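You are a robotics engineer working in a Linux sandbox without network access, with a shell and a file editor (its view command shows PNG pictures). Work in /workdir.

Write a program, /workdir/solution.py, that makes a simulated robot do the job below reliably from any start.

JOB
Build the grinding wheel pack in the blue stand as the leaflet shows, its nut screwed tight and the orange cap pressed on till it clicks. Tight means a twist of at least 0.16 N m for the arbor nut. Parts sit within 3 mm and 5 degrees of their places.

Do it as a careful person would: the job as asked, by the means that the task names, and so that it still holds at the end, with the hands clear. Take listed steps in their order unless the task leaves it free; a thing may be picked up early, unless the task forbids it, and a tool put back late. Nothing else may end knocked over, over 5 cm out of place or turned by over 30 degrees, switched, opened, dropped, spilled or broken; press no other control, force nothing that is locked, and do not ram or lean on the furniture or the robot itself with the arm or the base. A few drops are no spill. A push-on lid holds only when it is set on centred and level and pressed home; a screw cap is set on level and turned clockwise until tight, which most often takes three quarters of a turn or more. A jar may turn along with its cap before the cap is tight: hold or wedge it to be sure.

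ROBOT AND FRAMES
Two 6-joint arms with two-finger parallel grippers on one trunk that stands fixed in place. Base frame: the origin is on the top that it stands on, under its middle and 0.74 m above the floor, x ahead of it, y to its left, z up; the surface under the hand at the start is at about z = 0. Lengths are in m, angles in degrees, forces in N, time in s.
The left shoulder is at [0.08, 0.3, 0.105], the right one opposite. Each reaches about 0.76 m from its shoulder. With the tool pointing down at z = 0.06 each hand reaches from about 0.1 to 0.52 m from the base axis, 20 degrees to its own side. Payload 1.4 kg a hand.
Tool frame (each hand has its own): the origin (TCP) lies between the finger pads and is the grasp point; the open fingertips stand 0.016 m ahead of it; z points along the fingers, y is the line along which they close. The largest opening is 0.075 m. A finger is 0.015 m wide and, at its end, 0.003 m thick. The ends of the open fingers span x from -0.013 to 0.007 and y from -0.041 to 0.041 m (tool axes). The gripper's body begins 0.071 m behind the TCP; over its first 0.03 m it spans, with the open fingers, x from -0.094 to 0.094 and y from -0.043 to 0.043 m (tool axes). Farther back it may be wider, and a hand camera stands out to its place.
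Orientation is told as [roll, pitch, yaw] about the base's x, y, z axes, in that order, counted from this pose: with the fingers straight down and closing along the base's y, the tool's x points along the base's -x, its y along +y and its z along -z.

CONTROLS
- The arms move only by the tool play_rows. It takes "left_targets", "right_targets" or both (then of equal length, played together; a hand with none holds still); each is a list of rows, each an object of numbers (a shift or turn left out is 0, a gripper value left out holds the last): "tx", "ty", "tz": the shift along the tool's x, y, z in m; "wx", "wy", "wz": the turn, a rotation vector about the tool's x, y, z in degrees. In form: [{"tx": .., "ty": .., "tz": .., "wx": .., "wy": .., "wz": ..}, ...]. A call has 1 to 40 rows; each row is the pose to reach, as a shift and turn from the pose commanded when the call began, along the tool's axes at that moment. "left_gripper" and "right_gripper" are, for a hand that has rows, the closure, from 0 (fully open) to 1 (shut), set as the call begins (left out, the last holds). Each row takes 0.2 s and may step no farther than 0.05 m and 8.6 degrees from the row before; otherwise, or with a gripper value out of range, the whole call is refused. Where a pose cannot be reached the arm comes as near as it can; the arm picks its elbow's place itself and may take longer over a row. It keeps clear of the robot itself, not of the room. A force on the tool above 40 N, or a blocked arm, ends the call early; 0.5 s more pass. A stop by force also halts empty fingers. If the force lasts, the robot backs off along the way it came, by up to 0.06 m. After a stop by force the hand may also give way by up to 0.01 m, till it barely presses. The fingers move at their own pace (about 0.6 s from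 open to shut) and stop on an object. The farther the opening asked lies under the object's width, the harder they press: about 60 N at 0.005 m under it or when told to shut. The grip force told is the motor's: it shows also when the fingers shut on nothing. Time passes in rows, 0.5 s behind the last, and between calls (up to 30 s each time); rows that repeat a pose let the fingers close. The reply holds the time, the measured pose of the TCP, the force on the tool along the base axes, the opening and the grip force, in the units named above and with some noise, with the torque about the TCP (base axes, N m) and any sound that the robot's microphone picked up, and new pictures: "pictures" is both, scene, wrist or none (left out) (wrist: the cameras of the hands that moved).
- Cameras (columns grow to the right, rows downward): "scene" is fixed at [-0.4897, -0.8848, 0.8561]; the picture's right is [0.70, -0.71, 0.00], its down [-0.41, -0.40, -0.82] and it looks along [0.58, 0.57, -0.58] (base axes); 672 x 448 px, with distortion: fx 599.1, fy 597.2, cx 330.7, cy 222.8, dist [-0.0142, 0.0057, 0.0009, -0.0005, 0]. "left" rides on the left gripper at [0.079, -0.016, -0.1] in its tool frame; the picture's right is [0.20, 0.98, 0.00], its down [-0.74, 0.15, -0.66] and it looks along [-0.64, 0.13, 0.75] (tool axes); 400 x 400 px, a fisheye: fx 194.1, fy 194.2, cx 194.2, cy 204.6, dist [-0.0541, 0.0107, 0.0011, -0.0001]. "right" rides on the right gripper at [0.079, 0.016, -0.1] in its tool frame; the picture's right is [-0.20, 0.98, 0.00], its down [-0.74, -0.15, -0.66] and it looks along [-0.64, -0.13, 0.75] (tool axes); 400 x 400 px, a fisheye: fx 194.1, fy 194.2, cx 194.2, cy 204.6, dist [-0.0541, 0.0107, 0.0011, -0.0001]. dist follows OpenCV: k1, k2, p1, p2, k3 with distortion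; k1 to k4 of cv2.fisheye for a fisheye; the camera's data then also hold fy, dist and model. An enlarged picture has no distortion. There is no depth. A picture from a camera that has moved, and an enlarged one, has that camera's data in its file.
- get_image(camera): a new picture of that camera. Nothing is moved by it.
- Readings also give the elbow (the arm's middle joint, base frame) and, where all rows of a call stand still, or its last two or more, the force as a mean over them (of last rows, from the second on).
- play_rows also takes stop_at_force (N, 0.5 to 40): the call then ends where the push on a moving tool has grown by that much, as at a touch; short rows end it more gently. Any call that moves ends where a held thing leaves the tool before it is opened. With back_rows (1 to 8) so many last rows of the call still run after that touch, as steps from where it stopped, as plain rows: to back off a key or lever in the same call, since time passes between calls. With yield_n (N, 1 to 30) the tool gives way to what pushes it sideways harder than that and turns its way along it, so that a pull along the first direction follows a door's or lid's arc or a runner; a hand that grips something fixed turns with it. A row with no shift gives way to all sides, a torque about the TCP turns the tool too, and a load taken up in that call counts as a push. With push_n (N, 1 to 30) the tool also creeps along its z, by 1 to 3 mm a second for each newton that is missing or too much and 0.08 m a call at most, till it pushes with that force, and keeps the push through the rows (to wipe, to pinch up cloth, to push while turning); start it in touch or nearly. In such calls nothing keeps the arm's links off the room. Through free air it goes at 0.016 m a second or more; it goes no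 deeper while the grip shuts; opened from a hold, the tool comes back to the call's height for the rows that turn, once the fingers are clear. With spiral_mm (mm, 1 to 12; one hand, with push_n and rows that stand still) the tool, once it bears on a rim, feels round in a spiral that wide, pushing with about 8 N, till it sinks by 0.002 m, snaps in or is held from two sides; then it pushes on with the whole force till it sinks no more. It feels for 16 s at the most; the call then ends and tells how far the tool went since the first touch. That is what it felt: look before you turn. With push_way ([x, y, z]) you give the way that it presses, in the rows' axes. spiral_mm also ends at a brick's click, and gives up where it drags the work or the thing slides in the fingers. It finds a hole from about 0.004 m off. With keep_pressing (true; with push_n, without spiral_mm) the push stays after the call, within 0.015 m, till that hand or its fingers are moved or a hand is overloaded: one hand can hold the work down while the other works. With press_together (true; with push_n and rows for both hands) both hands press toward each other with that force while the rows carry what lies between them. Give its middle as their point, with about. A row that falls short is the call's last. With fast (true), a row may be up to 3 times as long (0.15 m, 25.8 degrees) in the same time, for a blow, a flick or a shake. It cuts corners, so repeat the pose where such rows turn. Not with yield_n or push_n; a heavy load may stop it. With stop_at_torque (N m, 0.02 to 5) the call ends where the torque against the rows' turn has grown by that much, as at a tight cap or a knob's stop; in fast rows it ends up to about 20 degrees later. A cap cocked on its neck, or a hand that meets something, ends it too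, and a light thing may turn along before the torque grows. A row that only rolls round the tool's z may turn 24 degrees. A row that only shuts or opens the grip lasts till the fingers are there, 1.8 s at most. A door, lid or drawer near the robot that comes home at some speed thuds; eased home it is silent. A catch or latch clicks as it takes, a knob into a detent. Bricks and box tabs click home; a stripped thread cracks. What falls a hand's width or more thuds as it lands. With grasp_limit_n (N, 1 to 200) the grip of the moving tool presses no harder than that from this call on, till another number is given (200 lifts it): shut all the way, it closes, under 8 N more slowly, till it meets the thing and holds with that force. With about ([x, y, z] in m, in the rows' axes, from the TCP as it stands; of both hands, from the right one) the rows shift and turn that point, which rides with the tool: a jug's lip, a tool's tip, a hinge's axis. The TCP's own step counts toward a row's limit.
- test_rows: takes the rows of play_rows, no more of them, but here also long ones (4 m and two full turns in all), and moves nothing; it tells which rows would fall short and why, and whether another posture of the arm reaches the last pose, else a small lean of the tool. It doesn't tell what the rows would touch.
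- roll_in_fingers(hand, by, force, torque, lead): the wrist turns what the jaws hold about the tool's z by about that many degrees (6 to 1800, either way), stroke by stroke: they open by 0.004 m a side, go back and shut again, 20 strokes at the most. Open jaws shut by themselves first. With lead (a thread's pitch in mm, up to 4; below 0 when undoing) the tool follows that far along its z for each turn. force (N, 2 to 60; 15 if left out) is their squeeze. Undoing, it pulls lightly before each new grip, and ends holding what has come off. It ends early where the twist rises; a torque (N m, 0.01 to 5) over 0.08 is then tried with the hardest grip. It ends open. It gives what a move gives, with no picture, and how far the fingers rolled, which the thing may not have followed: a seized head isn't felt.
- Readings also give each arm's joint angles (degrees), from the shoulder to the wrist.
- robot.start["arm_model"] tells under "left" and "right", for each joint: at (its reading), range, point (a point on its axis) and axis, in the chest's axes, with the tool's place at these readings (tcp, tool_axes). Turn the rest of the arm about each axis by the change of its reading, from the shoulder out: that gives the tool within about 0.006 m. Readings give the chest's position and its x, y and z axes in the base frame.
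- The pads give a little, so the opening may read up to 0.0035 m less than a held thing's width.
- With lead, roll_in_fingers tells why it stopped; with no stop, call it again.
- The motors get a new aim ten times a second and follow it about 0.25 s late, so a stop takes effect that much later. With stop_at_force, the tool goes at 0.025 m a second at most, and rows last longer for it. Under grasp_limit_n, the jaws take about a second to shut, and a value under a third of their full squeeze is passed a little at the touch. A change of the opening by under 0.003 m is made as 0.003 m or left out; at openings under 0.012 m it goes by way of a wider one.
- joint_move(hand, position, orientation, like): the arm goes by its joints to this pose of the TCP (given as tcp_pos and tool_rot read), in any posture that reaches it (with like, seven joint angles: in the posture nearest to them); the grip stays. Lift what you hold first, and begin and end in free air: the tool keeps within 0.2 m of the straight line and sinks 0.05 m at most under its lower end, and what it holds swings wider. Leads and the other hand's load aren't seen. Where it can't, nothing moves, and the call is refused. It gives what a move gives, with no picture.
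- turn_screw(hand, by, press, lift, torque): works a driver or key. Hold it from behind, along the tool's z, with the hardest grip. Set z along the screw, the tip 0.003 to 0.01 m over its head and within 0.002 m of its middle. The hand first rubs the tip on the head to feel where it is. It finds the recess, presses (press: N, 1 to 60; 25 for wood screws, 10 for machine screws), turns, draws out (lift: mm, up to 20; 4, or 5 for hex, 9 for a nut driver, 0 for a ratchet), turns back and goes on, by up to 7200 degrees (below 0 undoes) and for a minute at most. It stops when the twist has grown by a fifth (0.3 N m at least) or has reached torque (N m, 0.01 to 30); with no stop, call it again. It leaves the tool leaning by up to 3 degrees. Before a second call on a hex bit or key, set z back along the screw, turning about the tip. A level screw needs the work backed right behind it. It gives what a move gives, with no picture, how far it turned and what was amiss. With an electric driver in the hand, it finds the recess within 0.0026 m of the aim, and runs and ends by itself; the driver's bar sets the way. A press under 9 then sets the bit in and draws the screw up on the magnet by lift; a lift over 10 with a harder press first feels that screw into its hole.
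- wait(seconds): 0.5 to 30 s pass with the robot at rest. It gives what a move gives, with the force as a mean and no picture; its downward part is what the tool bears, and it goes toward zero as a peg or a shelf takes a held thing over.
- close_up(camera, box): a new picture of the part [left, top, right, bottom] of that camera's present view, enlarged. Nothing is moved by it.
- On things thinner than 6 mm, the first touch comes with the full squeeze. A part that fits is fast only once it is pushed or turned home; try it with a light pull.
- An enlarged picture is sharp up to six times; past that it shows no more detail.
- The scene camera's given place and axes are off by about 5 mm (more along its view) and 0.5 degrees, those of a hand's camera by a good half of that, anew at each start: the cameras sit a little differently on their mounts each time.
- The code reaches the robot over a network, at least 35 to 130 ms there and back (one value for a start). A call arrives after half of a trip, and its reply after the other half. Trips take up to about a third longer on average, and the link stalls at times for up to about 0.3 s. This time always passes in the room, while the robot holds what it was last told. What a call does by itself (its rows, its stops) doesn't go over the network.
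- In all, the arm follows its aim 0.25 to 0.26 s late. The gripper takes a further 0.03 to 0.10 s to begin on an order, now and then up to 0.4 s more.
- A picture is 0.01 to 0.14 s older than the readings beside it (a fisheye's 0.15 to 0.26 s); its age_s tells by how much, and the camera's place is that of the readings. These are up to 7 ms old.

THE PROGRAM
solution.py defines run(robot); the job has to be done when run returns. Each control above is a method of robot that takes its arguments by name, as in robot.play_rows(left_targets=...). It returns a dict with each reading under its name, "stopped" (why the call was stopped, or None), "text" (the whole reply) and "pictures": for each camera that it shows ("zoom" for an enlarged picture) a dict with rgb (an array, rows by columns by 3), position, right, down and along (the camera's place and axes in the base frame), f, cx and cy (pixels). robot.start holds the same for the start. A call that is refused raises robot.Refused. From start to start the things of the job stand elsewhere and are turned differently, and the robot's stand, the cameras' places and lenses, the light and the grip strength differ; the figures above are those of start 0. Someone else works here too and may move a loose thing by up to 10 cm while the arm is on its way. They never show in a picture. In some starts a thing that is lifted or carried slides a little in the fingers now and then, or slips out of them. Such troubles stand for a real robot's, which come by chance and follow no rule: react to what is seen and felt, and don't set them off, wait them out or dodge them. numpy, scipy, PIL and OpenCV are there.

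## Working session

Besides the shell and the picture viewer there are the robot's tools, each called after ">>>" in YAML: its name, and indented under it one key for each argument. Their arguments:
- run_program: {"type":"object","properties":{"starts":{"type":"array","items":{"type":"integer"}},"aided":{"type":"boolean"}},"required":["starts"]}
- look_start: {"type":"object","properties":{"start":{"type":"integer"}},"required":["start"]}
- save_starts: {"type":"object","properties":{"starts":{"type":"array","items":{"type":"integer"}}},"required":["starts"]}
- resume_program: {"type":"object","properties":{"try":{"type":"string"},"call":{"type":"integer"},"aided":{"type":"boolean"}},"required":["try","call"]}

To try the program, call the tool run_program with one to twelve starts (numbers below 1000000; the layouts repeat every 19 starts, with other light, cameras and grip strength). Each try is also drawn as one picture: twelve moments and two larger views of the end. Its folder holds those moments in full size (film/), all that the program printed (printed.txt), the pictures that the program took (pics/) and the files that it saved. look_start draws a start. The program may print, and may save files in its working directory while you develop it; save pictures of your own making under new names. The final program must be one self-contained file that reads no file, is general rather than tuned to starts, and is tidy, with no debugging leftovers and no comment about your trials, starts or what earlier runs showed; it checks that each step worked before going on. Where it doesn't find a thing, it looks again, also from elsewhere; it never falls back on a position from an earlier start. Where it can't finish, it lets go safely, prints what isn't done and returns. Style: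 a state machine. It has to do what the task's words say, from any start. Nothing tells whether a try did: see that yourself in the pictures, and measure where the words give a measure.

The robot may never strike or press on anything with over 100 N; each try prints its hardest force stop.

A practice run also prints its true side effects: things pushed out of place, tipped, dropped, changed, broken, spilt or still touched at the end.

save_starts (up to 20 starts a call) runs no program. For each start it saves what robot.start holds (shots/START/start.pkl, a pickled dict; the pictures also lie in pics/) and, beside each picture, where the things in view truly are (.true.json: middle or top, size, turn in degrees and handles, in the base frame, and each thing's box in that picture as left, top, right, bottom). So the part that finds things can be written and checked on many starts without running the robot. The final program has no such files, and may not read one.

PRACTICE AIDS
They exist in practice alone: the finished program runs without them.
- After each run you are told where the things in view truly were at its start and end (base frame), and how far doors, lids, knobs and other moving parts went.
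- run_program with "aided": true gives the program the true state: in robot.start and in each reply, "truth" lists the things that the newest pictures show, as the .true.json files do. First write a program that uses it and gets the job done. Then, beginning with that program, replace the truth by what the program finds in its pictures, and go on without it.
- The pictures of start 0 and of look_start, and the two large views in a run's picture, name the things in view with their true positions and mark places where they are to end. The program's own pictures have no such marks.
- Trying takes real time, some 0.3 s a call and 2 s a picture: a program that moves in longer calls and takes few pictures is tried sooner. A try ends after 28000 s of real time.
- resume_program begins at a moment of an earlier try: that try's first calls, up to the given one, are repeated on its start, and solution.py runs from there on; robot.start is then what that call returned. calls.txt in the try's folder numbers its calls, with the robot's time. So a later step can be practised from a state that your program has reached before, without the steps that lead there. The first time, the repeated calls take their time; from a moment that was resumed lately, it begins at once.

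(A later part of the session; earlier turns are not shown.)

```bash
cd /workdir; ls; ls dev; wc -l dev/*.py | tail -40; cat sb.sh; ./sb.sh '040_start44' 12 | head -150
```

```text
dev
fits.py
mont.py
pics
runs
sb.sh
shots
solution.py
start0
tw.py
arm.py
build.sh
cal.pkl
cam.py
debug.py
edit.py
exp1.py
exp2.py
exp3.py
exp4.py
exp5.py
exphead.py
job.py
job_v1.py
kin.py
kin0.py
kinx.py
mkres.py
peek.py
res.py
room.py
see.py
self.pkl
shapes.py
shapes_old.py
shim.py
solution_040.py
t1.py
t10.py
t11.py
t12.py
t13.py
t14.py
t15.py
t16.py
t17.py
t18.py
t19.py
t2.py
t20.py
t21.py
t22.py
t23.py
t24.py
t25.py
t26.py
t27.py
t28.py
t29.py
t3.py
t30.py
t31.py
t32.py
t33.py
t4.py
t40.py
t41.py
t42.py
t43.py
t44.py
t45.py
t46.py
t47.py
t48.py
t49.py
t5.py
t6.py
t7.py
t8.py
t9.py
things.py
util.py
x1.py
x2.py
x3.py
x4.py
x5.py
x6.py
    17 dev/t20.py
    17 dev/t21.py
    20 dev/t22.py
    11 dev/t23.py
    15 dev/t24.py
    11 dev/t25.py
    35 dev/t26.py
    17 dev/t27.py
    12 dev/t28.py
     5 dev/t29.py
    14 dev/t3.py
    10 dev/t30.py
    23 dev/t31.py
    12 dev/t32.py
    26 dev/t33.py
    31 dev/t4.py
     8 dev/t40.py
    21 dev/t41.py
    30 dev/t42.py
    11 dev/t43.py
    11 dev/t44.py
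    37 dev/t45.py
    25 dev/t46.py
    14 dev/t47.py
     8 dev/t48.py
    28 dev/t49.py
    18 dev/t5.py
    13 dev/t6.py
    14 dev/t7.py
     5 dev/t8.py
    58 dev/t9.py
    66 dev/things.py
    27 dev/util.py
    30 dev/x1.py
    32 dev/x2.py
    34 dev/x3.py
    18 dev/x4.py
     9 dev/x5.py
    30 dev/x6.py
  5516 total
#!/bin/sh
# setbacks with context
for d in runs/$1; do echo "### $d"; grep -v "    move\|   note" $d/log.txt | grep -B${2:-3} "!! SETBACK" | cut -c1-${3:-210}; done
### runs/040_start44
[196 351s]   fit#123 blue spacer m 0.81 at [ 150.5 -281.8    6.7] tilt 15.9 moved [-1.4  6.1  0.8 -0.   0.7 -0.2] | vs truth [-4.5  3.2  1.9] tilt 17
[196 351s]     colour blue spacer 0.93
[196 351s]   grasp right turn -30 lean -36 lift 0.004 -0.12
[200 360s]   fit#124 blue spacer m 0.80 at [ 151.  -283.1    6.8] tilt 16.2 moved [ 0.5 -1.3  0.1 -0.1 -0.3  0.1] | vs truth [-4.1  1.9  2. ] tilt 17
[200 360s]     colour blue spacer 0.94
[206 368s]     grip (0.0,) gap 29.9 58.2
[208 370s]   fit#125 blue spacer m 0.87 at [ 144.8 -281.2   32.8] tilt 17.3 moved [ 0.8 -0.6 -0.4 -0.8 -1.5  0. ] | vs truth [-4.2  2.8  2. ] tilt 18
[208 370s]     colour blue spacer 0.94
[208 370s] == align blue spacer
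[208 370s] == pass_on blue spacer
[209 374s]    TEXT play_rows ['stops so far: 1, the hardest at 52 N', 'stopped in row 11 (right hand): the force on the tool passed its limit at 52 N (the readings are from after the stop); the commanded pose i
[210 374s]    TEXT joint_move ['stops so far: 1, the hardest at 52 N']
[210 374s] !! SETBACK it found no way there; nothing moved
[210 374s] == recover blue spacer
[210 374s] == align blue spacer
[210 374s] == pass_on blue spacer
[211 381s]    TEXT play_rows ['stops so far: 2, the hardest at 53 N', 'stopped in row 30 (right hand): the force on the tool passed its limit at 53 N (the readings are from after the stop); the commanded pose i
[212 382s]    TEXT joint_move ['stops so far: 2, the hardest at 53 N']
[212 382s] !! SETBACK it found no way there; nothing moved
[212 382s] == recover blue spacer
[212 382s] == align blue spacer
[212 382s] == pass_on blue spacer
[213 386s]    TEXT play_rows ['stops so far: 3, the hardest at 53 N', 'stopped in row 14 (right hand): the force on the tool passed its limit at 51 N (the readings are from after the stop); the commanded pose i
[214 387s]    TEXT joint_move ['stops so far: 3, the hardest at 53 N']
[214 387s] !! SETBACK it found no way there; nothing moved
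[214 387s] == recover blue spacer
[214 387s] == align blue spacer
[214 387s] == pass_on blue spacer
[215 390s]    TEXT play_rows ['stops so far: 4, the hardest at 53 N', 'stopped in row 13 (right hand): the force on the tool passed its limit at 48 N (the readings are from after the stop); the commanded pose i
[216 391s]    TEXT joint_move ['stops so far: 4, the hardest at 53 N']
[216 391s] !! SETBACK it found no way there; nothing moved
[216 391s] == recover blue spacer
[216 391s] == align blue spacer
[216 391s] == pass_on blue spacer
[217 394s]    TEXT play_rows ['stops so far: 5, the hardest at 53 N', 'stopped in row 12 (right hand): the force on the tool passed its limit at 48 N (the readings are from after the stop); the commanded pose i
[218 395s]    TEXT joint_move ['stops so far: 5, the hardest at 53 N']
[218 395s] !! SETBACK it found no way there; nothing moved
[218 395s] == recover blue spacer
[218 395s] == align blue spacer
[218 395s] == pass_on blue spacer
[219 398s]    TEXT play_rows ['stops so far: 6, the hardest at 53 N', 'stopped in row 11 (right hand): the force on the tool passed its limit at 48 N (the readings are from after the stop); the commanded pose i
[220 399s]    TEXT joint_move ['stops so far: 6, the hardest at 53 N']
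[220 399s] !! SETBACK it found no way there; nothing moved
[220 399s] == recover blue spacer
[220 399s] == align blue spacer
[220 399s] == pass_on blue spacer
[221 403s]    TEXT play_rows ['stops so far: 7, the hardest at 53 N', 'stopped in row 13 (right hand): the force on the tool passed its limit at 40 N (the readings are from after the stop); the commanded pose i
[222 404s]    TEXT joint_move ['stops so far: 7, the hardest at 53 N']
[223 405s]    TEXT joint_move ['stops so far: 7, the hardest at 53 N']
[223 405s] !! SETBACK stopped in row 13 (right hand): the force on the tool passed its limit at 40 N (the readings are from after the stop); the commanded pose is now the measured one
--
[238 433s]     grip (0.0,) gap 30.1 57.5
[239 435s]    TEXT play_rows ['stops so far: 7, the hardest at 53 N']
[240 435s]   fit#129 blue spacer m 0.89 at [120.    5.1  29.9] tilt 0.7 moved [ 0.1 -0.6  0.8 -0.1  0.1  0. ] | vs truth [-3.9  1.   2.4] tilt 0
[240 435s]     colour blue spacer 0.88
[240 435s] == align blue spacer
[241 440s]    TEXT play_rows ['stops so far: 7, the hardest at 53 N']
[242 441s]    TEXT play_rows ['stops so far: 7, the hardest at 53 N']
[243 441s]   fit#130 blue spacer m 0.79 at [ 243.4 -100.1  193.7] tilt 0.2 moved [-0.  -0.   0.1  0.2  0.1  0. ] | vs truth [-3.6  0.9  0.2] tilt 0
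[243 441s]     colour blue spacer 0.87
[244 441s]   fit#131 stand m 0.12 at [236.1 -85.7 -12.6] tilt 0.2 moved [ -7.   15.4 -12.6   0.1  -0.2  -3.3] 
[246 441s]   fit#132 stand m 0.31 at [234.4 -78.7  -2.1] tilt 1.2 moved [-9.6  7.3 -2.1  1.1 -0.4  1.6] 
[247 441s]   fit#133 stand m 0.13 at [507.2 131.9   3.2] tilt 1.5 moved [-4.8 -2.1  3.2  1.3  0.8  1. ] 
[247 441s] !! SETBACK the stand is not where it was
[247 441s] == recover blue spacer
[247 441s] == align blue spacer
[248 447s]    TEXT play_rows ['stops so far: 7, the hardest at 53 N']
[249 448s]    TEXT play_rows ['stops so far: 7, the hardest at 53 N']
[250 448s]   fit#134 blue spacer m 0.81 at [ 243.7 -100.4  193.4] tilt 0.2 moved [ 0.1  0.1 -0.1  0.1  0.1  0. ] | vs truth [-3.3  0.6  0.9] tilt 0
[250 448s]     colour blue spacer 0.88
[251 448s]   fit#135 stand m 0.12 at [236.6 -85.2 -13.8] tilt 0.2 moved [ -6.6  15.8 -13.8   0.1  -0.2  -3.1] 
[253 448s]   fit#136 stand m 0.31 at [234.1 -78.7  -0.8] tilt 0.9 moved [-13.9  -8.7  -0.8  -0.8   0.4   1.1] 
[254 448s]   fit#137 stand m 0.15 at [505.5 132.2   3.4] tilt 2.1 moved [-10.5  -5.8   3.4   1.7   1.3   1.6] 
[254 448s] !! SETBACK the stand is not where it was
[254 448s] == recover blue spacer
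[254 448s] == align blue spacer
[255 453s]    TEXT play_rows ['stops so far: 7, the hardest at 53 N']
[256 455s]    TEXT play_rows ['stops so far: 7, the hardest at 53 N']
[257 455s]   fit#138 blue spacer m 0.81 at [ 243.9 -101.   192.7] tilt 0.0 moved [ 0.  -0.  -0.   0.1  0.1 -0. ] | vs truth [-3.1 -0.   1.2] tilt 0
[257 455s]     colour blue spacer 0.88
[258 455s]   fit#139 stand m 0.11 at [236.3 -85.5 -12.4] tilt 0.2 moved [ -6.8  15.5 -12.4   0.1  -0.1  -3.3] 
[260 455s]   fit#140 stand m 0.28 at [233.7 -79.2  -0.3] tilt 2.0 moved [-14.3  -5.2  -0.3  -1.6   1.2   1. ] 
[261 455s]   fit#141 stand m 0.13 at [508.4 133.7   0.4] tilt 1.8 moved [-3.6 -0.3  0.4  1.6  0.7  1.7] 
[261 455s] !! SETBACK the stand is not where it was
[261 455s] == recover blue spacer
[261 455s] == align blue spacer
[262 460s]    TEXT play_rows ['stops so far: 7, the hardest at 53 N']
[263 461s]    TEXT play_rows ['stops so far: 7, the hardest at 53 N']
[264 461s]   fit#142 blue spacer m 0.82 at [ 243.3 -100.8  192.5] tilt 0.1 moved [ 0.  -0.  -0.   0.1  0.1 -0. ] | vs truth [-2.7  0.2  1. ] tilt 0
[264 461s]     colour blue spacer 0.88
[265 461s]   fit#143 stand m 0.12 at [236.5 -85.7 -13.3] tilt 0.1 moved [ -6.6  15.3 -13.3   0.1  -0.   -2.9] 
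[267 461s]   fit#144 stand m 0.27 at [234.  -79.2   0.2] tilt 2.4 moved [-14.   -5.2   0.2  -1.8   1.5   1.1] 
[268 461s]   fit#145 stand m 0.12 at [512.3 133.4   0.6] tilt 2.2 moved [-3.7 -0.6  0.6  1.9 -1.1  2.2] 
[268 461s] !! SETBACK the stand is not where it was
[268 461s] == recover blue spacer
[268 461s] == align blue spacer
[269 467s]    TEXT play_rows ['stops so far: 7, the hardest at 53 N']
[270 468s]    TEXT play_rows ['stops so far: 7, the hardest at 53 N']
[271 468s]   fit#146 blue spacer m 0.82 at [ 243.7 -101.4  192.6] tilt 0.1 moved [ 0.  -0.   0.   0.1  0.1  0. ] | vs truth [-3.2 -0.4  0.1] tilt 0
[271 468s]     colour blue spacer 0.88
[272 468s]   fit#147 stand m 0.11 at [236.4 -86.1 -12.7] tilt 0.2 moved [ -6.8  15.  -12.7   0.1  -0.1  -2.5] 
[274 468s]   fit#148 stand m 0.28 at [233.5 -79.5   0.1] tilt 2.5 moved [-14.5  -5.5   0.1  -1.8   1.7   0.9] 
[275 468s]   fit#149 stand m 0.13 at [514.3 135.7  -3.8] tilt 1.7 moved [-1.7 -2.3 -3.8  1.6  0.4  1.1] 
[275 468s] !! SETBACK the stand is not where it was
[275 468s] == recover blue spacer
[275 468s] == align blue spacer
[276 473s]    TEXT play_rows ['stops so far: 7, the hardest at 53 N']
[277 475s]    TEXT play_rows ['stops so far: 7, the hardest at 53 N']
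[278 475s]   fit#150 blue spacer m 0.83 at [ 243.2 -101.2  192.3] tilt 0.0 moved [ 0.  -0.  -0.   0.1  0.1  0. ] | vs truth [-2.8  0.8 -0.2] tilt 0
[278 475s]     colour blue spacer 0.87
[279 475s]   fit#151 stand m 0.11 at [235.9 -84.9 -12.1] tilt 0.3 moved [ -7.2  16.1 -12.1   0.3   0.1  -3.2] 
[281 475s]   fit#152 stand m 0.31 at [234.1 -78.5  -1.3] tilt 0.4 moved [-13.9  -4.5  -1.3  -0.3   0.2   1.2] 
[282 475s]   fit#153 stand m 0.11 at [516.2 136.   -5.3] tilt 0.4 moved [ 8.2  2.  -5.3  0.2  0.3 -0.5] 
[282 475s] !! SETBACK the stand is not where it was
[282 475s] == recover blue spacer
[282 475s] == align blue spacer
[283 480s]    TEXT play_rows ['stops so far: 7, the hardest at 53 N']
[284 482s]    TEXT play_rows ['stops so far: 7, the hardest at 53 N']
[285 482s]   fit#154 blue spacer m 0.82 at [ 243.  -100.8  192.6] tilt 0.1 moved [ 0.  -0.  -0.   0.1  0.1 -0. ] | vs truth [-3.   1.3  0.1] tilt 0
[285 482s]     colour blue spacer 0.88
[286 482s]   fit#155 stand m 0.11 at [235.8 -85.5 -13.7] tilt 0.3 moved [ -7.3  15.6 -13.7   0.2  -0.1  -2.4] 
[288 482s]   fit#156 stand m 0.31 at [233.9 -78.1  -1.4] tilt 0.2 moved [-14.1  -4.1  -1.4  -0.2   0.1   1.3] 
[289 482s]   fit#157 stand m 0.12 at [506.4 132.3   0.1] tilt 1.5 moved [-5.6 -1.7  0.1  1.4  0.6  3.5] 
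[289 482s] !! SETBACK the stand is not where it was
[289 482s] == recover blue spacer
[289 482s] == align blue spacer
[290 487s]    TEXT play_rows ['stops so far: 7, the hardest at 53 N']
[291 488s]    TEXT play_rows ['stops so far: 7, the hardest at 53 N']
[292 488s]   fit#158 blue spacer m 0.82 at [ 242.9 -100.8  193.1] tilt 0.2 moved [ 0.  -0.   0.   0.1  0.1 -0. ] | vs truth [-3.1  0.2  0.6] tilt 0
[292 488s]     colour blue spacer 0.88
[293 488s]   fit#159 stand m 0.12 at [236.  -85.8 -13.6] tilt 0.1 moved [ -7.2  15.2 -13.6  -0.   -0.1  -2.2] 
[295 488s]   fit#160 stand m 0.31 at [233.6 -78.2  -0.9] tilt 0.6 moved [-14.4  -8.2  -0.9  -0.5   0.4   1.3] 
[296 488s]   fit#161 stand m 0.13 at [503.4 130.7   0.7] tilt 1.6 moved [-0.6  0.7  0.7  0.8  1.3  4.2] 
[296 488s] !! SETBACK the stand is not where it was
[296 488s] == recover blue spacer
[296 488s] == align blue spacer
[297 493s]    TEXT play_rows ['stops so far: 7, the hardest at 53 N']
[298 495s]    TEXT play_rows ['stops so far: 7, the hardest at 53 N']
[299 495s]   fit#162 blue spacer m 0.81 at [ 242.3 -100.6  192. ] tilt 0.1 moved [ 0.  -0.   0.   0.1  0.   0. ] | vs truth [-3.7  1.5  0.5] tilt 0
[299 495s]     colour blue spacer 0.88
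[300 495s]   fit#163 stand m 0.10 at [235.  -84.6  -9.5] tilt 0.2 moved [-8.1 16.4 -9.5  0.2  0.1 -3.5] 
[302 495s]   fit#164 stand m 0.31 at [233.1 -78.4  -1.2] tilt 0.5 moved [-14.9  -8.4  -1.2  -0.4   0.2   1.4] 
[303 495s]   fit#165 stand m 0.14 at [503.5 131.4   0.4] tilt 1.4 moved [-8.5 -2.6  0.4  1.2  0.7  4.3] 
[303 495s] !! SETBACK the stand is not where it was
[303 495s] == recover blue spacer
[303 495s] == align blue spacer
[304 500s]    TEXT play_rows ['stops so far: 7, the hardest at 53 N']
[305 501s]    TEXT play_rows ['stops so far: 7, the hardest at 53 N']
[306 501s]   fit#166 blue spacer m 0.82 at [ 243.6 -100.7  193. ] tilt 0.2 moved [ 0.  -0.  -0.   0.1  0.1 -0. ] | vs truth [-3.4  0.3  0.5] tilt 0
```

```bash
cd /workdir/dev; cat arm.py
```

```text
# ---------------------------------------------------------------- one arm

class Setback(Exception):
    """A step did not go as it should."""


class NoWay(Setback):
    """A move was not made, or not all of it, for want of reach or room."""


class Lost(Setback):
    """A part is not where it was believed to be."""


FULL_GAP = 0.075
STIFFNESS = np.array([80.0, 80.0, 80.0, 10.0, 10.0, 10.0])
DRAG = np.radians([[-0.55, -0.5, -1.35, -1.3, -1.15, -0.85], [0.55, 0.65, 1.0, 1.3, 1.15, 0.85]])
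DRAG_GROWTH = np.array([0.0, 0.11, 0.0, 0.0, 0.0, 0.0])
# An arm's errors: the joints' offsets, their give under weight, their backlash, and the camera's seat.
ERROR_MEAN = np.concatenate([np.zeros(6), np.radians([0, .04, .14, 0, .15, 0, .15, .07, .05, .07, .11, .11]), np.zeros(6)])
ERROR_SPREAD = np.concatenate([np.radians([1.5, .8, .8, 2, 2, 3.5, .001, .03, .05, .1, .15, .001] + [.05] * 6),
                               [.004] * 3, [.006] * 3])


def bend(errors, q):
    return errors[:6] + errors[6:12] * own_weight(q)


def true_joints(errors, reading, command):
    return reading + bend(errors, reading) + errors[12:18] * np.clip((reading - command) / DRAG[1], -1, 1)


class Arm:
    """Moves one arm by its true joint angles, leading each joint by as much as its friction holds it back."""

    def __init__(self, robot, side):
        self.robot, self.side = robot, side
        self.lens = View(robot.start['pictures'][side])
        self.told_mount = inverse(read_pose(robot.start, side)) @ self.lens.told
        self.errors, self.drag = ERROR_MEAN.copy(), DRAG.copy()
        self.part = self.hold = self.other = None
        self._read(robot.start)
        self.command = self.reading

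    def _read(self, reply):
        self.reply = reply
        self.reading = ik(self.side, read_pose(reply, self.side))
        self.gap = reply[self.side + '_finger_gap']

    @property
    def q(self):
        return true_joints(self.errors, self.reading, self.command)

    @property
    def tool(self):
        return fk(self.side, self.q)

    @property
    def load(self):
        return self.tool @ self.hold

    @property
    def mount(self):
        return nudge(self.told_mount, self.errors[18:])

    @property
    def lead(self):
        return self.command + bend(self.errors, self.reading) - self.q - self.strain(self.q)

    def strain(self, q, push=np.zeros(3)):
        """How far the command has to lead to bear the held part and to push it with this force."""
        weight, lever = (self.part.weight, fk(self.side, q)[:3, :3] @ self.hold[:3, 3]) if self.part else (0.0, np.zeros(3))
        force = push + UP * weight
        return np.concatenate([force, np.cross(lever, force)]) @ jacobian(self.side, q) / STIFFNESS

    def bearing(self, point):
        return float(np.arctan2(*(point - BASES[self.side])[1::-1]))

    def carrying(self, target, turn=0.0):
        return carrying(self.side, self.hold, target, turn)

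    def _ask(self, control, **arguments):
        try:
            return getattr(self.robot, control)(**arguments)
        except self.robot.Refused as refusal:
            raise NoWay(str(refusal)) from refusal

    def anchor(self):
        """Command the pose that the arm is in, so that the command is known again."""
        tool, self.command = fk(self.side, self.reading), self.reading
        self._read(self._ask('joint_move', hand=self.side, position=tool[:3, 3].tolist(), orientation=euler(tool),
                             like=self.reply[self.side + '_joint angles']))

    def _rows(self, commands):
        moves = [inverse(fk(self.side, self.command)) @ fk(self.side, q) for q in commands]
        return {self.side + '_targets': [
            dict(zip(('tx', 'ty', 'tz', 'wx', 'wy', 'wz'), [*move[:3, 3].tolist(), *np.degrees(rotvec(move[:3, :3])).tolist()]))
            for move in moves]}

    def can_follow(self, path):
        """Whether the robot would let the arm go this way, and settle at its end from any side."""
        leads = [DRAG[1] * [a, b, c, c, a, a] for a, b, c in itertools.product((1, -1), repeat=3)]
        path = [*path[::-1][::len(path) // 25 + 1][::-1], *(path[-1] + leads)]
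        return 'short' not in self._ask('test_rows', **self._rows([q - bend(self.errors, q) for q in path]))['text']

    def play(self, commands, gap=None, **options):
        steps = []
        for before, after in zip([self.command, *commands], commands):
            steps += joint_line(self.side, before, after, 0.04, np.radians(7))
        if gap is not None:
            options[self.side + '_gripper'] = float(np.clip(1 - gap / FULL_GAP, 0, 1))
        for first in range(0, len(steps), 40):
            reply = self._ask('play_rows', **self._rows(steps[first:first + 40]), **options)
            self._read(reply)
            self.command = steps[first:first + 40][-1]
            if reply['stopped'] or 'leant' in reply['text']:
                self.other._read(reply)
                self.other.anchor()
                self.anchor()
                raise Setback(reply['stopped'] or 'the arm touched something')
            if 'out of reach' in reply['text']:
                behind = np.abs(self.command - self.reading).max()
                self.anchor()
                if behind > 0.06:
                    raise NoWay('a pose was out of reach')

    def follow(self, path, gap=None, rest=1, free=True, insist=False, push=np.zeros(3), **options):
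        """Go through these joint angles, a row each. A move through free air also teaches the joints' drag."""
        start, lead, commands = self.q, self.lead, []
        held_back = lead * insist
        before_last = [start, *path][-2]
        path = [*path[:-1], *(before_last + share * (path[-1] - before_last) for share in (0.6, 0.9, 1.0))]
        for before, q in zip([start, *path], path):
            drag = self.drag * (1 + DRAG_GROWTH * np.abs(own_weight(q)))
            lead = np.clip(lead + 10 * (q - before), np.minimum(drag[0], held_back), np.maximum(drag[1], held_back))
            commands.append(q + lead - bend(self.errors, q) + self.strain(q, push))
        self.play(commands + commands[-1:] * rest, gap, **options)
        if free:
            sliding = lead / drag >= 1
            self.drag = DRAG * np.clip(self.drag / DRAG * (1 + 0.5 * sliding * (self.lead / drag - 1)), 0.5, 1.6)

    def glide(self, tool, step=0.008, **options):
        self.follow(straight(self.side, self.tool, tool, step), **options)

    def settle(self, tool, across, upright, **options):
        """Close in on a pose until the hand is within these distances of it."""
        for attempt in range(6):
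            miss = difference(tool, self.tool)
            if np.hypot(*miss[:2]) < across and abs(miss[2]) < upright and np.linalg.norm(miss[3:]) < max(0.015, 5 * across):
                break
            if attempt and np.linalg.norm(miss[:3]) > 0.004 + 0.012 / attempt:
                raise Setback('something holds the hand back')
            self.glide(tool, insist=True, **options)

    def grip(self, gap, force=200):
        self.play([self.command] * 5, gap, grasp_limit_n=force)

    def _view(self, control, name, **arguments):
        """A picture, taken once the hand has come to rest."""
        for _ in range(4):
            view = View(self._ask(control, camera=self.side, **arguments)['pictures'][name])
            if np.linalg.norm(difference(view.told, fk(self.side, self.reading) @ self.told_mount)[:3]) < 0.002:
                break
            self._read(self._ask('wait', seconds=0.5))
        view.frame = self.tool @ self.mount
        view.covers = [(fingers(self.gap, 1.0) + PALM, inverse(self.mount))]
        return view

    def picture(self):
        return self._view('get_image', self.side)

    def zoom(self, points):
        """An enlarged picture of these points of the room."""
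        return self._view('close_up', 'zoom', box=self.lens.zoom_box(apply(inverse(self.tool @ self.mount), points)))


def carrying(side, hold, target, turn):
    """The tool's pose that puts a held part at `target`, the hand turned by `turn` from straight outward."""
    axis, bearing = hold[:3, 2], np.arctan2(*(target[:3, 3] - BASES[side])[1::-1])
    axes = tool_axes(bearing + turn, np.arctan2(-axis[0], -axis[2]))
    axes = swing(axes @ axis, target[:3, 2]) @ axes
    return pose(axes, target[:3, 3] - axes @ hold[:3, 3])


def joint_line(side, start, end, shift, turn):
    halves = np.array([difference(fk(side, (start + end) / 2), fk(side, q)) for q in (start, end)])
    count = 2 * max(np.linalg.norm(halves[:, :3], axis=1).max() / shift, np.linalg.norm(halves[:, 3:], axis=1).max() / turn)
    return list(np.linspace(start, end, int(count) + 2)[1:])


def reach(side, tool):
    q = ik(side, tool)
    if margin(q) < 0.02:
        raise NoWay('a pose is out of reach')
    return q


def straight(side, start, end, step):
    change = difference(end, start)
    count = int(max(np.linalg.norm(change[:3]) / step, np.linalg.norm(change[3:]) / 0.07)) + 1
    return [reach(side, nudge(start, change * k / count)) for k in range(1, count + 1)]


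def spread(shift, turn):
    return np.diag(np.concatenate([np.broadcast_to(shift, 3), np.broadcast_to(turn, 3)]) ** 2)


COARSE_TO_FINE = (20, 12, 6, 3, 1.5, 1)


def locate(view, solids, guess, doubt, widths=(10, 6, 3, 1.5, 1)):
    """Fit solids whose pose in the room is about `guess`; `doubt` is its covariance along the room's axes."""
    axes, into_view = np.kron(np.eye(2), view.frame[:3, :3]), inverse(view.frame)
    tilts = [np.zeros(3), *(0.38 * level(np.arange(8) * np.pi / 4) if doubt[3, 3] > 0.04 else [])]
    starts = [slide_over(view, solids, into_view @ guess @ pose(rot(tilt)), 3 * np.sqrt(doubt[0, 0])) for tilt in tilts]
    starts[1:] = sorted(starts[1:], key=lambda start: -start[0])[:2]
    attempts = [(widths, start) for _, start in starts] + [(widths[-3:], starts[0][1]), (widths[-3:], into_view @ guess)]
    fit = max((fit_edges(view, solids, into_view @ guess, axes.T @ doubt @ axes, *attempt) for attempt in attempts),
              key=lambda fit: fit.match)
    return Fit(view.frame @ fit.placed, axes @ fit.information @ axes.T, fit.match)


class Calibration:
    """Finds the arms' errors and the stand's place from what the hand cameras see of the stand and the fingers."""

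    def __init__(self, arms):
        self.arms, self.stand, self.sightings = arms, None, []

    def _note(self, arm, view, fit, floor, of_stand):
        axes = np.kron(np.eye(2), view.frame[:3, :3])
        doubt = np.linalg.inv(axes.T @ fit.information @ axes + np.eye(6)) * 9 + floor
        self.sightings.append((arm, arm.reading, arm.command, inverse(view.frame) @ fit.placed,
                               np.linalg.inv(np.linalg.cholesky(doubt)), of_stand))
        self._solve()

    def see_fingers(self, arm):
        view = arm.zoom(apply(arm.tool, box_corners([-0.004, -0.046, 0.0], [0.012, 0.046, 0.022])))
        view.covers = []
        fit = locate(view, fingers(arm.gap), arm.tool, spread(0.004, 0.002))
        if fit.match > 0.5:
            self._note(arm, view, fit, spread(0.0002, 0.02), False)
        return fit.match > 0.5

    def see_stand(self, arm, guess):
        view = arm.zoom(apply(guess, STAND_CORNERS))
        fit = locate(view, STAND, guess, spread(0.02, 0.08), COARSE_TO_FINE)
        if fit.match > 0.55:
            self.stand = guess if self.stand is None else self.stand
            self._note(arm, view, fit, spread(0.0007, 0.002), True)
        return fit.match > 0.55

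    def _solve(self):
        def unpack(x):
            errors = {arm: ERROR_MEAN + ERROR_SPREAD * share for arm, share in zip(self.arms, np.split(x[3:], 2))}
            return errors, nudge(self.stand, 0.1 * np.array([x[0], x[1], 0, 0, 0, x[2]]))

        def misfit(x):
            errors, stand = unpack(x)
            rows = [x]
            for arm, reading, command, seen, weight, of_stand in self.sightings:
                expected = inverse(nudge(arm.told_mount, errors[arm][18:]))
                if of_stand:
                    expected = expected @ inverse(fk(arm.side, true_joints(errors[arm], reading, command))) @ stand
                rows.append(weight @ difference(seen, expected))
            return np.concatenate(rows)

        first = np.concatenate([np.zeros(3)] + [(arm.errors - ERROR_MEAN) / ERROR_SPREAD for arm in self.arms])
        errors, self.stand = unpack(least_squares(misfit, first, loss='soft_l1', f_scale=2.5, max_nfev=6).x)
        for arm in self.arms:
            arm.errors = errors[arm]
```

```bash
cd /workdir/dev; cat job.py | head -420
```

```text
# ---------------------------------------------------------------- what is known of the bench, and moving about on it

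HOVER, SEAT_PLAY = 0.012, 0.003
HIGH_VIEW, NEAR_VIEW, FAR_VIEW = (0.24, 0.22, 0.35), (0.19, 0.15, 0.0), (0.38, 0.2, 0.45)
# Where to aim beside the axis (ahead of the hand, to its left), by how often the part has caught.
AIMS = np.array([(-0.5, 0), (-1, 0), (-3, 0), (2.5, 0), (-0.5, 0), (-1, 2.5), (-1, -2.5), (-5.5, 0), (4.5, 0)]) / 1000
THREAD_START, THREAD_PITCH, STROKE, TIGHT = 0.168, 0.0015, np.radians(55), 0.16


def grip_width(part):
    return 2 * (SHAFT_RADIUS if part is ARBOR else part.radius)


def open_gap(part):
    return min(FULL_GAP, grip_width(part) + (0.03 if part is ARBOR else 0.014))


class Grasp(collections.namedtuple('Grasp', 'arm part heading lean lift roll')):
    """A way to take a part, told in the part's frame."""

    def tool(self, placed, above=0.0):
        rolled = placed @ pose(rot(self.roll * level(self.heading)), UP * self.part.height / 2)
        return rolled @ grasp_pose(self.part, self.heading, self.lean, self.lift + above - self.part.height / 2)

    def approach(self, placed):
        return self.tool(placed, self.part.height - self.part.pinch + 0.025)

    def is_like(self, other, angle):
        return self.arm is other.arm and abs(self.heading - other.heading) < 2 * angle and abs(self.lean - other.lean) < angle


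def centred(part, hold):
    """The part's pose in the hand once the fingers have drawn it square to their middle."""
    pinch = pose(position=UP * max(part.pinch, part.height / 2))
    held, flat = hold @ pinch, np.array([1, 0, 1])
    return pose(swing(held[:3, 2], unit(held[:3, 2] * flat)) @ held[:3, :3], held[:3, 3] * flat) @ inverse(pinch)


def tilt(placed):
    return float(np.arccos(np.clip(placed[2, 2], -1, 1)))


def apart(first, second):
    return float(np.hypot(*(first[:2, 3] - second[:2, 3])))


def station(arm, heading, out, height, lean, turn=0.0):
    return pose(tool_axes(heading + turn, lean), BASES[arm.side] + level(heading) * out + UP * height)


class Bench:
    def __init__(self, robot):
        self.robot = robot
        self.arms = [Arm(robot, side) for side in BASES]
        self.arms[1].other, self.arms[0].other = self.arms
        self.stand = self.axis = None
        self.height, self.turn, self.catches = 0.0, 0.0, 0
        self.boards, self.leaflets, self.duster, self.holder = [], [], [], []
        self.lying, self.last_seen, self.mounted, self.tried = {}, {}, [], []

    @property
    def left(self):
        return PACK[len(self.mounted):]

    @property
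    def part(self):
        return self.left[0]

    def blocks(self, without=None):
        blocks = SURROUNDINGS + self.duster + self.holder
        blocks += [block for board in self.boards for block in board_blocks(board)]
        blocks += [block for leaflet in self.leaflets for block in leaflet_blocks(leaflet)]
        blocks += [block for part, placed in self.lying.items() if part is not without for block in part_blocks(part, placed)]
        return blocks + (stand_blocks(self.stand, self.mounted) if self.stand is not None else [])

    def space(self, arm, gap=None, without=None, alone=False):
        blocks, hand = self.blocks(without), hand_balls(arm.side, arm.gap if gap is None else gap)
        if not alone:
            other = arm.other
            blocks.append(cuboid(other.tool, [-0.1, -0.05, -0.22], [0.1, 0.05, 0.016]))
            blocks.append(cuboid(chain(other.side, other.q)[2], [-0.03, -0.06, 0.32], [0.31, 0.06, 0.47]))
            if arm.part:
                hand = np.concatenate([hand, load_balls(arm.part, arm.hold)])
        return Space(arm.side, blocks, hand)

    def travel(self, tool, gap=None):
        arm = self.arm
        arm.follow(self.space(arm, gap).route(arm.q, reach(arm.side, tool)), gap)

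    def park(self):
        arm, space = self.arm, self.space(self.arm)
        poses = [station(arm, np.sign(BASES[arm.side][1]) * heading, 0.23, 0.25, 0.5) for heading in (0.9, 0.6, 0.3, 0.0)]
        self.travel(max(poses, key=lambda tool: min(space.room_at(tool), 0.02)), FULL_GAP)

    def use(self, arm):
        if arm is not self.arm:
            self.park()
        self.arm = arm
        return arm

    def tour(self, stations):
        """Bring a hand to each of these (arm, pose) pairs that is free."""
        for arm, tool in stations:
            if self.space(arm, FULL_GAP, alone=True).room_at(tool) > 0.005:
                with contextlib.suppress(NoWay):
                    self.use(arm)
                    self.travel(tool, FULL_GAP)
                    yield arm

    def outlooks(self, *views, shift=0.0):
        return [(arm, station(arm, (heading + shift) * (-1) ** k, *view))
                for k, view in enumerate(views) for arm in self.arms for heading in np.linspace(-1.25, 1.25, 5)]

    def pack_solids(self):
        return STAND + [solid for part in self.mounted for solid in part.lifted(part.seat)]

    def chart(self):
        view = self.arm.picture()
        view.covers += [(LEAFLET, inverse(view.frame) @ leaflet) for leaflet in self.leaflets]
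        if self.mounted:
            view.covers.append((PACK_COVER, inverse(view.frame) @ self.stand))
        return Chart(view)

    def look_at(self, part, guess, doubt, covers=()):
        view = self.arm.zoom(apply(guess, part.outline(0.006 + 2 * np.sqrt(doubt[0, 0]) + part.height * np.sqrt(doubt[3, 3]))))
        view.covers += [(solids, inverse(view.frame) @ placed) for solids, placed in covers]
        fit = locate(view, part.solids, guess, doubt)
        if fit.match < 0.37 or colour_share(view, part, fit.placed) < 0.5:
            raise Lost(f'the {part.name} is not where it was expected')
        return unspun(fit.placed)

    def look_at_load(self, turn=0.08):
        """See how the held part sits in the fingers, where it may have slid."""
        arm = self.arm
        guess = arm.tool @ centred(arm.part, arm.hold)
        try:
            placed = self.look_at(arm.part, guess, spread(0.003, turn))
        except Lost:
            placed = self.look_at(arm.part, guess, spread(0.007, 0.3))
        arm.hold = inverse(arm.tool) @ placed

    def look_at_stand(self):
        arm = self.arm
        view = arm.zoom(apply(self.stand, STAND_CORNERS))
        view.covers.append((self.part.solids, inverse(view.frame) @ (arm.load if arm.part else raised(self.stand, self.part.seat))))
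        fit = locate(view, self.pack_solids(), self.stand, spread(0.005, [0.005, 0.005, 0.03]), (12, 6, 3, 1.5, 1))
        if fit.match < 0.4:
            self.find_stand()
            raise Setback('the stand is not where it was')
        self.axis, self.stand = fit.placed, on_table(fit.placed)

    def find_stand(self):
        for spot in stand_spots(Chart(self.arm.picture())):
            fit = locate(self.arm.zoom(apply(spot, STAND_CORNERS)), self.pack_solids(), spot, spread(0.02, [0.02, 0.02, 0.1]), COARSE_TO_FINE)
            if fit.match > 0.45:
                self.stand = on_table(fit.placed)
                return

    def look_on_arbor(self, part):
        """Where the part is: on its seat, or else stuck somewhere above it."""
        guesses = [(part.seat, spread([0.002, 0.002, 0.005], 0.03))]
        heights = [part.seat + 0.008] if part is ARBOR else np.arange(part.seat + 0.008, ARBOR_TIP + 0.008, 0.015)
        for height, doubt in guesses + [(height, spread([0.003, 0.003, 0.008], 0.3)) for height in heights]:
            with contextlib.suppress(Lost):
                placed = self.look_at(part, self.axis @ pose(position=UP * height), doubt, [(self.pack_solids(), self.axis)])
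                if placed[2, 3] - self.axis[2, 3] > part.seat - SEAT_PLAY:
                    return placed
        raise Lost(f'the {part.name} is not on the stand')

    def is_taken(self, spot):
        return any(apart(spot, placed) < part.radius + 0.01 for part, placed in self.lying.items())

    def scan(self):
        """Look for the missing parts from where the hand is."""
        chart, missing = self.chart(), [part for part in self.left if part not in self.lying]
        spots = [(*spot, part) for part in missing if part is not ARBOR for spot in chart.spots_like(part)]
        if ARBOR in missing:
            spots += [(*spot, ARBOR) for spot in chart.arbor_spots(self.boards)]
        looked = []
        for _, spot, part in sorted(spots, key=lambda spot: -spot[0]):
            off_duster = min((gap_to(block, spot[:3, 3]) for block in self.duster), default=1.0)
            if part in self.lying or not off_duster or self.is_taken(spot) or any(apart(spot, other) < 0.02 and alike(part, kind) for other, kind in looked):
                continue
            looked.append((spot, part))
            view = self.arm.zoom(apply(spot, part.outline(0.03)))
            found = identify(view, [other for other in self.left if alike(part, other)], spot, 0.45 if off_duster > 0.05 else 0.55)
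            if found and not self.is_taken(found[1]):
                twins = [other for other in self.left if other.sections == found[0].sections]
                self.note(min(twins, key=lambda twin: twin in self.lying), found[1])

    def note(self, part, placed):
        self.lying[part] = self.last_seen[part] = placed
        if part is ARBOR and tilt(placed) < 0.1:
            self.holder = [holder_block(board, placed) for board in self.boards if apart(board, placed) < 0.11] or self.holder
        return placed

    def entry(self, part):
        return raised(self.stand, (SOCKET_TOP if part is ARBOR else ARBOR_TIP) + HOVER)

    def can_mount(self, space, part, hold, spare):
        """Whether a hand that holds the part like this can bring it over the stand."""
        lean = np.degrees(np.arctan2(-hold[0, 2], -hold[2, 2]))
        above = raised(self.entry(part), 0.006 + spare)
        return (abs(lean - 26) < 21 - 1000 * spare and (lean < 35 - 1000 * spare or part not in (NUT, CAP))
                and all(space.room_at(carrying(space.side, hold, above, turn)) > 0 for turn in ((-0.6, 0.6) if part is NUT else (0.0,))))

    def leans(self, arm, part):
        space = self.space(arm, grip_width(part), alone=True)
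        return [lean for lean in range(10, 43, 2) if self.can_mount(space, part, inverse(grasp_pose(part, 0.0, np.radians(lean))), 0.004)]

    def grasps(self, part, placed, arms):
        """The ways to take the part that touch nothing else, the best first."""
        options, spaces = [], {}
        holds = [(lift, roll) for lift in np.arange(0, 0.009, 0.002) for roll in (0.0, 0.12, -0.12, 0.24, -0.24)
                 if part.pinch + lift + part.radius * abs(roll) < part.height - (0.002 if roll else 0.0035) and not (roll and part is ARBOR)]
        for arm in arms:
            space, mounting = self.space(arm, open_gap(part), part, alone=True), self.leans(arm, part)
            spaces[arm] = space, Space(arm.side, [block for block in self.blocks(part) if top(block) > 0.09], space.hand)
            for turn in range(-120, 121, 10):
                heading = arm.bearing(placed[:3, 3]) + np.radians(turn)
                base = 0.25 * abs(turn) + 40 * np.linalg.norm(placed[:3, 3] - BASES[arm.side])
                base += 50 * sum(other.arm is arm and abs(other.heading - heading) < 0.4 for other in self.tried)
                for lean, (lift, roll) in itertools.product({*range(-54, 43, 6), *mounting[:1]}, holds):
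                    cost = base + abs(lean - part.lean) + 5000 * lift + 60 * (lean not in mounting) + 250 * abs(roll)
                    options.append((cost, len(options), False, Grasp(arm, part, heading, np.radians(lean), lift, roll)))
        heapq.heapify(options)
        while options:
            cost, number, is_free, grasp = heapq.heappop(options)
            if is_free:
                yield grasp
                continue
            (space, among_tall), tool = spaces[grasp.arm], grasp.tool(placed)
            room = space.room_at(tool)
            if room > -0.006 and space.room_at(grasp.approach(placed)) > 0.003:
                aside = min(space.room_at(pose(position=0.004 * placed[:3, :3] @ way) @ tool) for way in level(np.arange(4) * np.pi / 2))
                off_tall = min(among_tall.room_at(grasp.tool(placed, above)) for above in (0.0, 0.01, 0.02, 0.03))
                cost += min(80, 15000 * max(0.0, 0.0005 - aside)) + 30000 * max(0.0, -0.001 - room)
                if off_tall > 0.002:
                    heapq.heappush(options, (cost + np.interp(off_tall, [0.002, 0.01, 0.025], [160, 30, 0]), number, True, grasp))

    def come_to(self, part, placed, arms):
        """Bring a hand over the part for the best grasp that it can get to."""
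        barred = []
        for grasp in itertools.islice(self.grasps(part, self.resting(part, placed), arms), 400):
            if any(grasp.is_like(other, 0.15) for other in barred):
                continue
            barred.append(grasp)
            arm = self.use(grasp.arm)
            if abs(arm.gap - open_gap(part)) > 0.004:
                arm.grip(open_gap(part))
            with contextlib.suppress(NoWay):
                path = self.space(arm).route(arm.q, reach(arm.side, grasp.approach(placed)))
                if arm.can_follow(path + straight(arm.side, grasp.approach(placed), grasp.tool(placed), 0.02)):
                    self.tried.append(grasp)
                    arm.follow(path)
                    return self.tried.pop()
        raise NoWay(f'no hand can get at the {part.name}')

    def resting(self, part, placed):
        """The part's pose, lifted out of the table or the board if it was seen to lie too low."""
        on_board = any(np.all(np.abs(apply(inverse(board), placed[:3, 3])[:2]) < [0.08, 0.122]) for board in self.boards)
        lowest = placed[2, 3] - part.radius * np.hypot(*placed[:2, 2])
        return raised(placed, max(0.0, BOARD_TOP * on_board - lowest))

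    def plan_rest(self, part):
        """A free place where the holding arm can lay the part down and an arm can take it up for mounting."""
        giver, giving = self.arm, self.space(self.arm, open_gap(part))
        spots = [pose(position=(x, self.stand[1, 3] + y, 0)) for x in np.arange(0.1, 0.46, 0.02) for y in np.arange(-0.46, 0.47, 0.02)]
        spots += [pose(position=apply(board, [0, y, BOARD_TOP])) for board in self.boards for y in (-0.0425, 0.0425)]
        rim = np.column_stack([level(np.arange(12) * np.pi / 6) * (part.radius + 0.02) + UP * 0.003, np.full(12, 0.002)])
        spots = [spot for spot in spots if giving.distance(move_balls(spot, np.concatenate([rim, rim * [0.4, 0.4, 1, 1]]))) > 0]
        options = []
        for taker in self.arms:
            taking = self.space(taker, open_gap(part), alone=True)
            for lean, spot in itertools.product(self.leans(taker, part)[::3], spots):
                span = np.linalg.norm(spot[:3, 3] - BASES[taker.side])
                cost = abs(lean - part.lean) + 200 * abs(span - 0.32) + 30 * np.linalg.norm(spot[:3, 3] - giver.load[:3, 3])
                options.append((cost, taking, spot, spot @ grasp_pose(part, taker.bearing(spot[:3, 3]), np.radians(lean))))
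        for _, taking, spot, tool in sorted(options, key=lambda option: option[0]):
            if taking.room_at(raised(tool, 0.01)) > 0.006:
                for turn in np.radians([0, 30, -30, 60, -60]):
                    if giving.room_at(giver.carrying(raised(spot, 0.015), turn)) > 0.008:
                        return spot, turn
        raise Setback(f'there is no place to lay the {part.name} down')

    def on_axis(self, height, turn=0.0):
        return self.arm.carrying(self.axis @ pose(position=UP * height), turn)

    @property
    def load_height(self):
        return (inverse(self.axis) @ self.arm.load)[2, 3]

    def hover(self, height, turn=0.0):
        """Bring the held part onto the axis at this height, and see that it is there."""
        arm = self.arm
        aim = rot(UP * (arm.bearing(self.stand[:3, 3]) + turn))[:, :2] @ AIMS[self.catches]
        arm.hold = inverse(arm.tool) @ pose(position=-aim) @ arm.load
        for _ in range(4):
            arm.settle(self.on_axis(height, turn), 0.001, 0.003)
            self.look_at_stand()
            if apart(arm.load, self.axis @ pose(position=UP * height)) < 0.0014:
                break

    def lower(self, height, at_least, turn=0.0):
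        """Move the held part down the axis, a little at a time so that it never presses hard where it catches."""
        for stage in [*np.arange(self.load_height - 0.018, height + 0.004, -0.018), height]:
            self.arm.glide(self.on_axis(stage, turn), 0.003, free=False)
            if self.load_height > stage + 0.009:
                break
        if self.load_height > at_least:
            raise Setback(f'the {self.part.name} caught on its way down')

    def twist(self, end, push=0.0, step=0.1):
        """Turn the hand about the arbor at the nut's height, pushing down; gives the torque felt about the arbor at the end."""
        arm, turns = self.arm, np.linspace(self.turn, end, int(abs(end - self.turn) / step) + 2)[1:]
        arm.follow([reach(arm.side, self.on_axis(self.height + 0.001, turn)) for turn in turns], push=-UP * push, free=False)
        self.turn = end
        force, torque = arm.reply[arm.side + '_ft_force'], arm.reply[arm.side + '_wrist_torque']
        return float((torque + np.cross(arm.tool[:3, 3] - arm.load[:3, 3], force))[2])

    def stroke(self):
        """The turns at which a clockwise stroke of the hand begins and ends."""
        space = self.space(self.arm, alone=True)
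        turns = [turn for turn in np.linspace(-STROKE, STROKE, 23) if space.room_at(self.on_axis(ARBOR_TIP + HOVER, turn)) > 0]
        return max([0.3, *turns]), min([-0.3, *turns])

    def regrip_nut(self, turn):
        arm = self.arm
        arm.grip(open_gap(NUT))
        self.twist(turn, step=0.12)
        arm.settle(self.on_axis(self.height + 0.001, turn), 0.0015, 0.0015)
        self.take(NUT)

    def take(self, part):
        self.arm.grip(0.0)
        if not self.holds(part):
            raise Setback(f'the fingers missed the {part.name}')

    def holds(self, part):
        return -0.005 < self.arm.gap - grip_width(part) < 0.002

    def let_go(self):
        arm = self.arm
        part, arm.part = arm.part, None
        if part is ARBOR:
            arm.grip(0.0, 8)
            arm.grip(grip_width(part) + 0.003, 8)
        arm.grip(open_gap(part))

    def is_over_stand(self, placed):
        return self.stand is not None and apart(placed, self.stand) < 0.04

    def back_off(self):
        """Lift the hand clear of the arbor, or of the table, as far as it reaches straight up."""
        arm = self.arm
        clear = self.entry(self.part)[2, 3] - arm.load[2, 3] if arm.part else ARBOR_TIP + 0.04 - arm.tool[2, 3]
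        lift = clear if self.is_over_stand(arm.tool) else min(0.03, 0.2 - arm.tool[2, 3])
        if lift > 0.005:
            with contextlib.suppress(NoWay):
                arm.glide(raised(arm.tool, lift), 0.012, free=False)


# ---------------------------------------------------------------- the job, as a state machine

State = enum.Enum('State', 'RISE CALIBRATE MAP SEARCH PICK PASS_ON ALIGN INSERT SLIDE THREAD SCREW TIGHTEN PRESS CHECK RECOVER FINISH')
PATIENCE = 24


class Job(Bench):
    """Each state is a method that does its step, checks it and names the next state."""

    def __init__(self, robot):
        super().__init__(robot)
        self.failed, self.trouble = None, 'too many attempts'
        self.vain_searches, self.is_fast = 0, False

    def rise(self):
        for arm in self.arms:
            arm.glide(pose(tool_axes(0, 0.35), [*arm.tool[:2, 3], 0.23]), 0.02, free=False)
            arm.anchor()
        return State.CALIBRATE

    def calibrate(self):
        calibration = Calibration(self.arms)
        for arm in self.arms:
            inward = -np.sign(BASES[arm.side][1])
            for _ in self.tour((arm, station(arm, inward * heading, *HIGH_VIEW)) for heading in (0.65, 0.2, 1.1, -0.3)):
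                if any(calibration.see_stand(arm, spot) for spot in stand_spots(self.chart())):
                    break
        if calibration.stand is None:
            raise Setback('the blue stand was not found')
        for arm in self.arms:
            bearing, span = arm.bearing(calibration.stand[:3, 3]), np.linalg.norm(calibration.stand[:3, 3] - BASES[arm.side])
            poses = ((0.25, 0.22, 0.21, 0.4, -0.75), (-0.2, 0.25, 0.21, 0.35, 0.7), (0, 0.2, 0.2, 0.22),
                     (0, span - 0.06, 0.22, 0.75), (0, span - 0.01, 0.2, 0.7 if span > 0.48 else 0.5))
            fingers_seen = 0
            for _ in self.tour((arm, station(arm, bearing + aside, *rest)) for aside, *rest in poses):
                fingers_seen += fingers_seen < 2 and calibration.see_fingers(arm)
                calibration.see_stand(arm, calibration.stand)
        self.stand = calibration.stand
        return State.MAP

    def map(self):
        charts = [Chart(arm.picture()) for arm in self.tour(self.outlooks(HIGH_VIEW))]
        self.boards, self.leaflets, self.duster = find_boards(charts), find_leaflets(charts), find_duster(charts)
        return State.SEARCH

    def search(self):
        part = self.part
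        stations = self.outlooks(HIGH_VIEW, NEAR_VIEW, FAR_VIEW, shift=0.2 * np.sin(2 * self.vain_searches))
        if part in self.last_seen:
            stations.sort(key=lambda pair: apart(pair[1], self.last_seen[part]))
        wanted = [part] if part in self.last_seen else self.left
        for _ in self.tour(pair for pair in stations if pair[1][2, 3] > 0.19 or ARBOR in self.last_seen):
            self.scan()
            if all(other in self.lying for other in wanted):
                break
```

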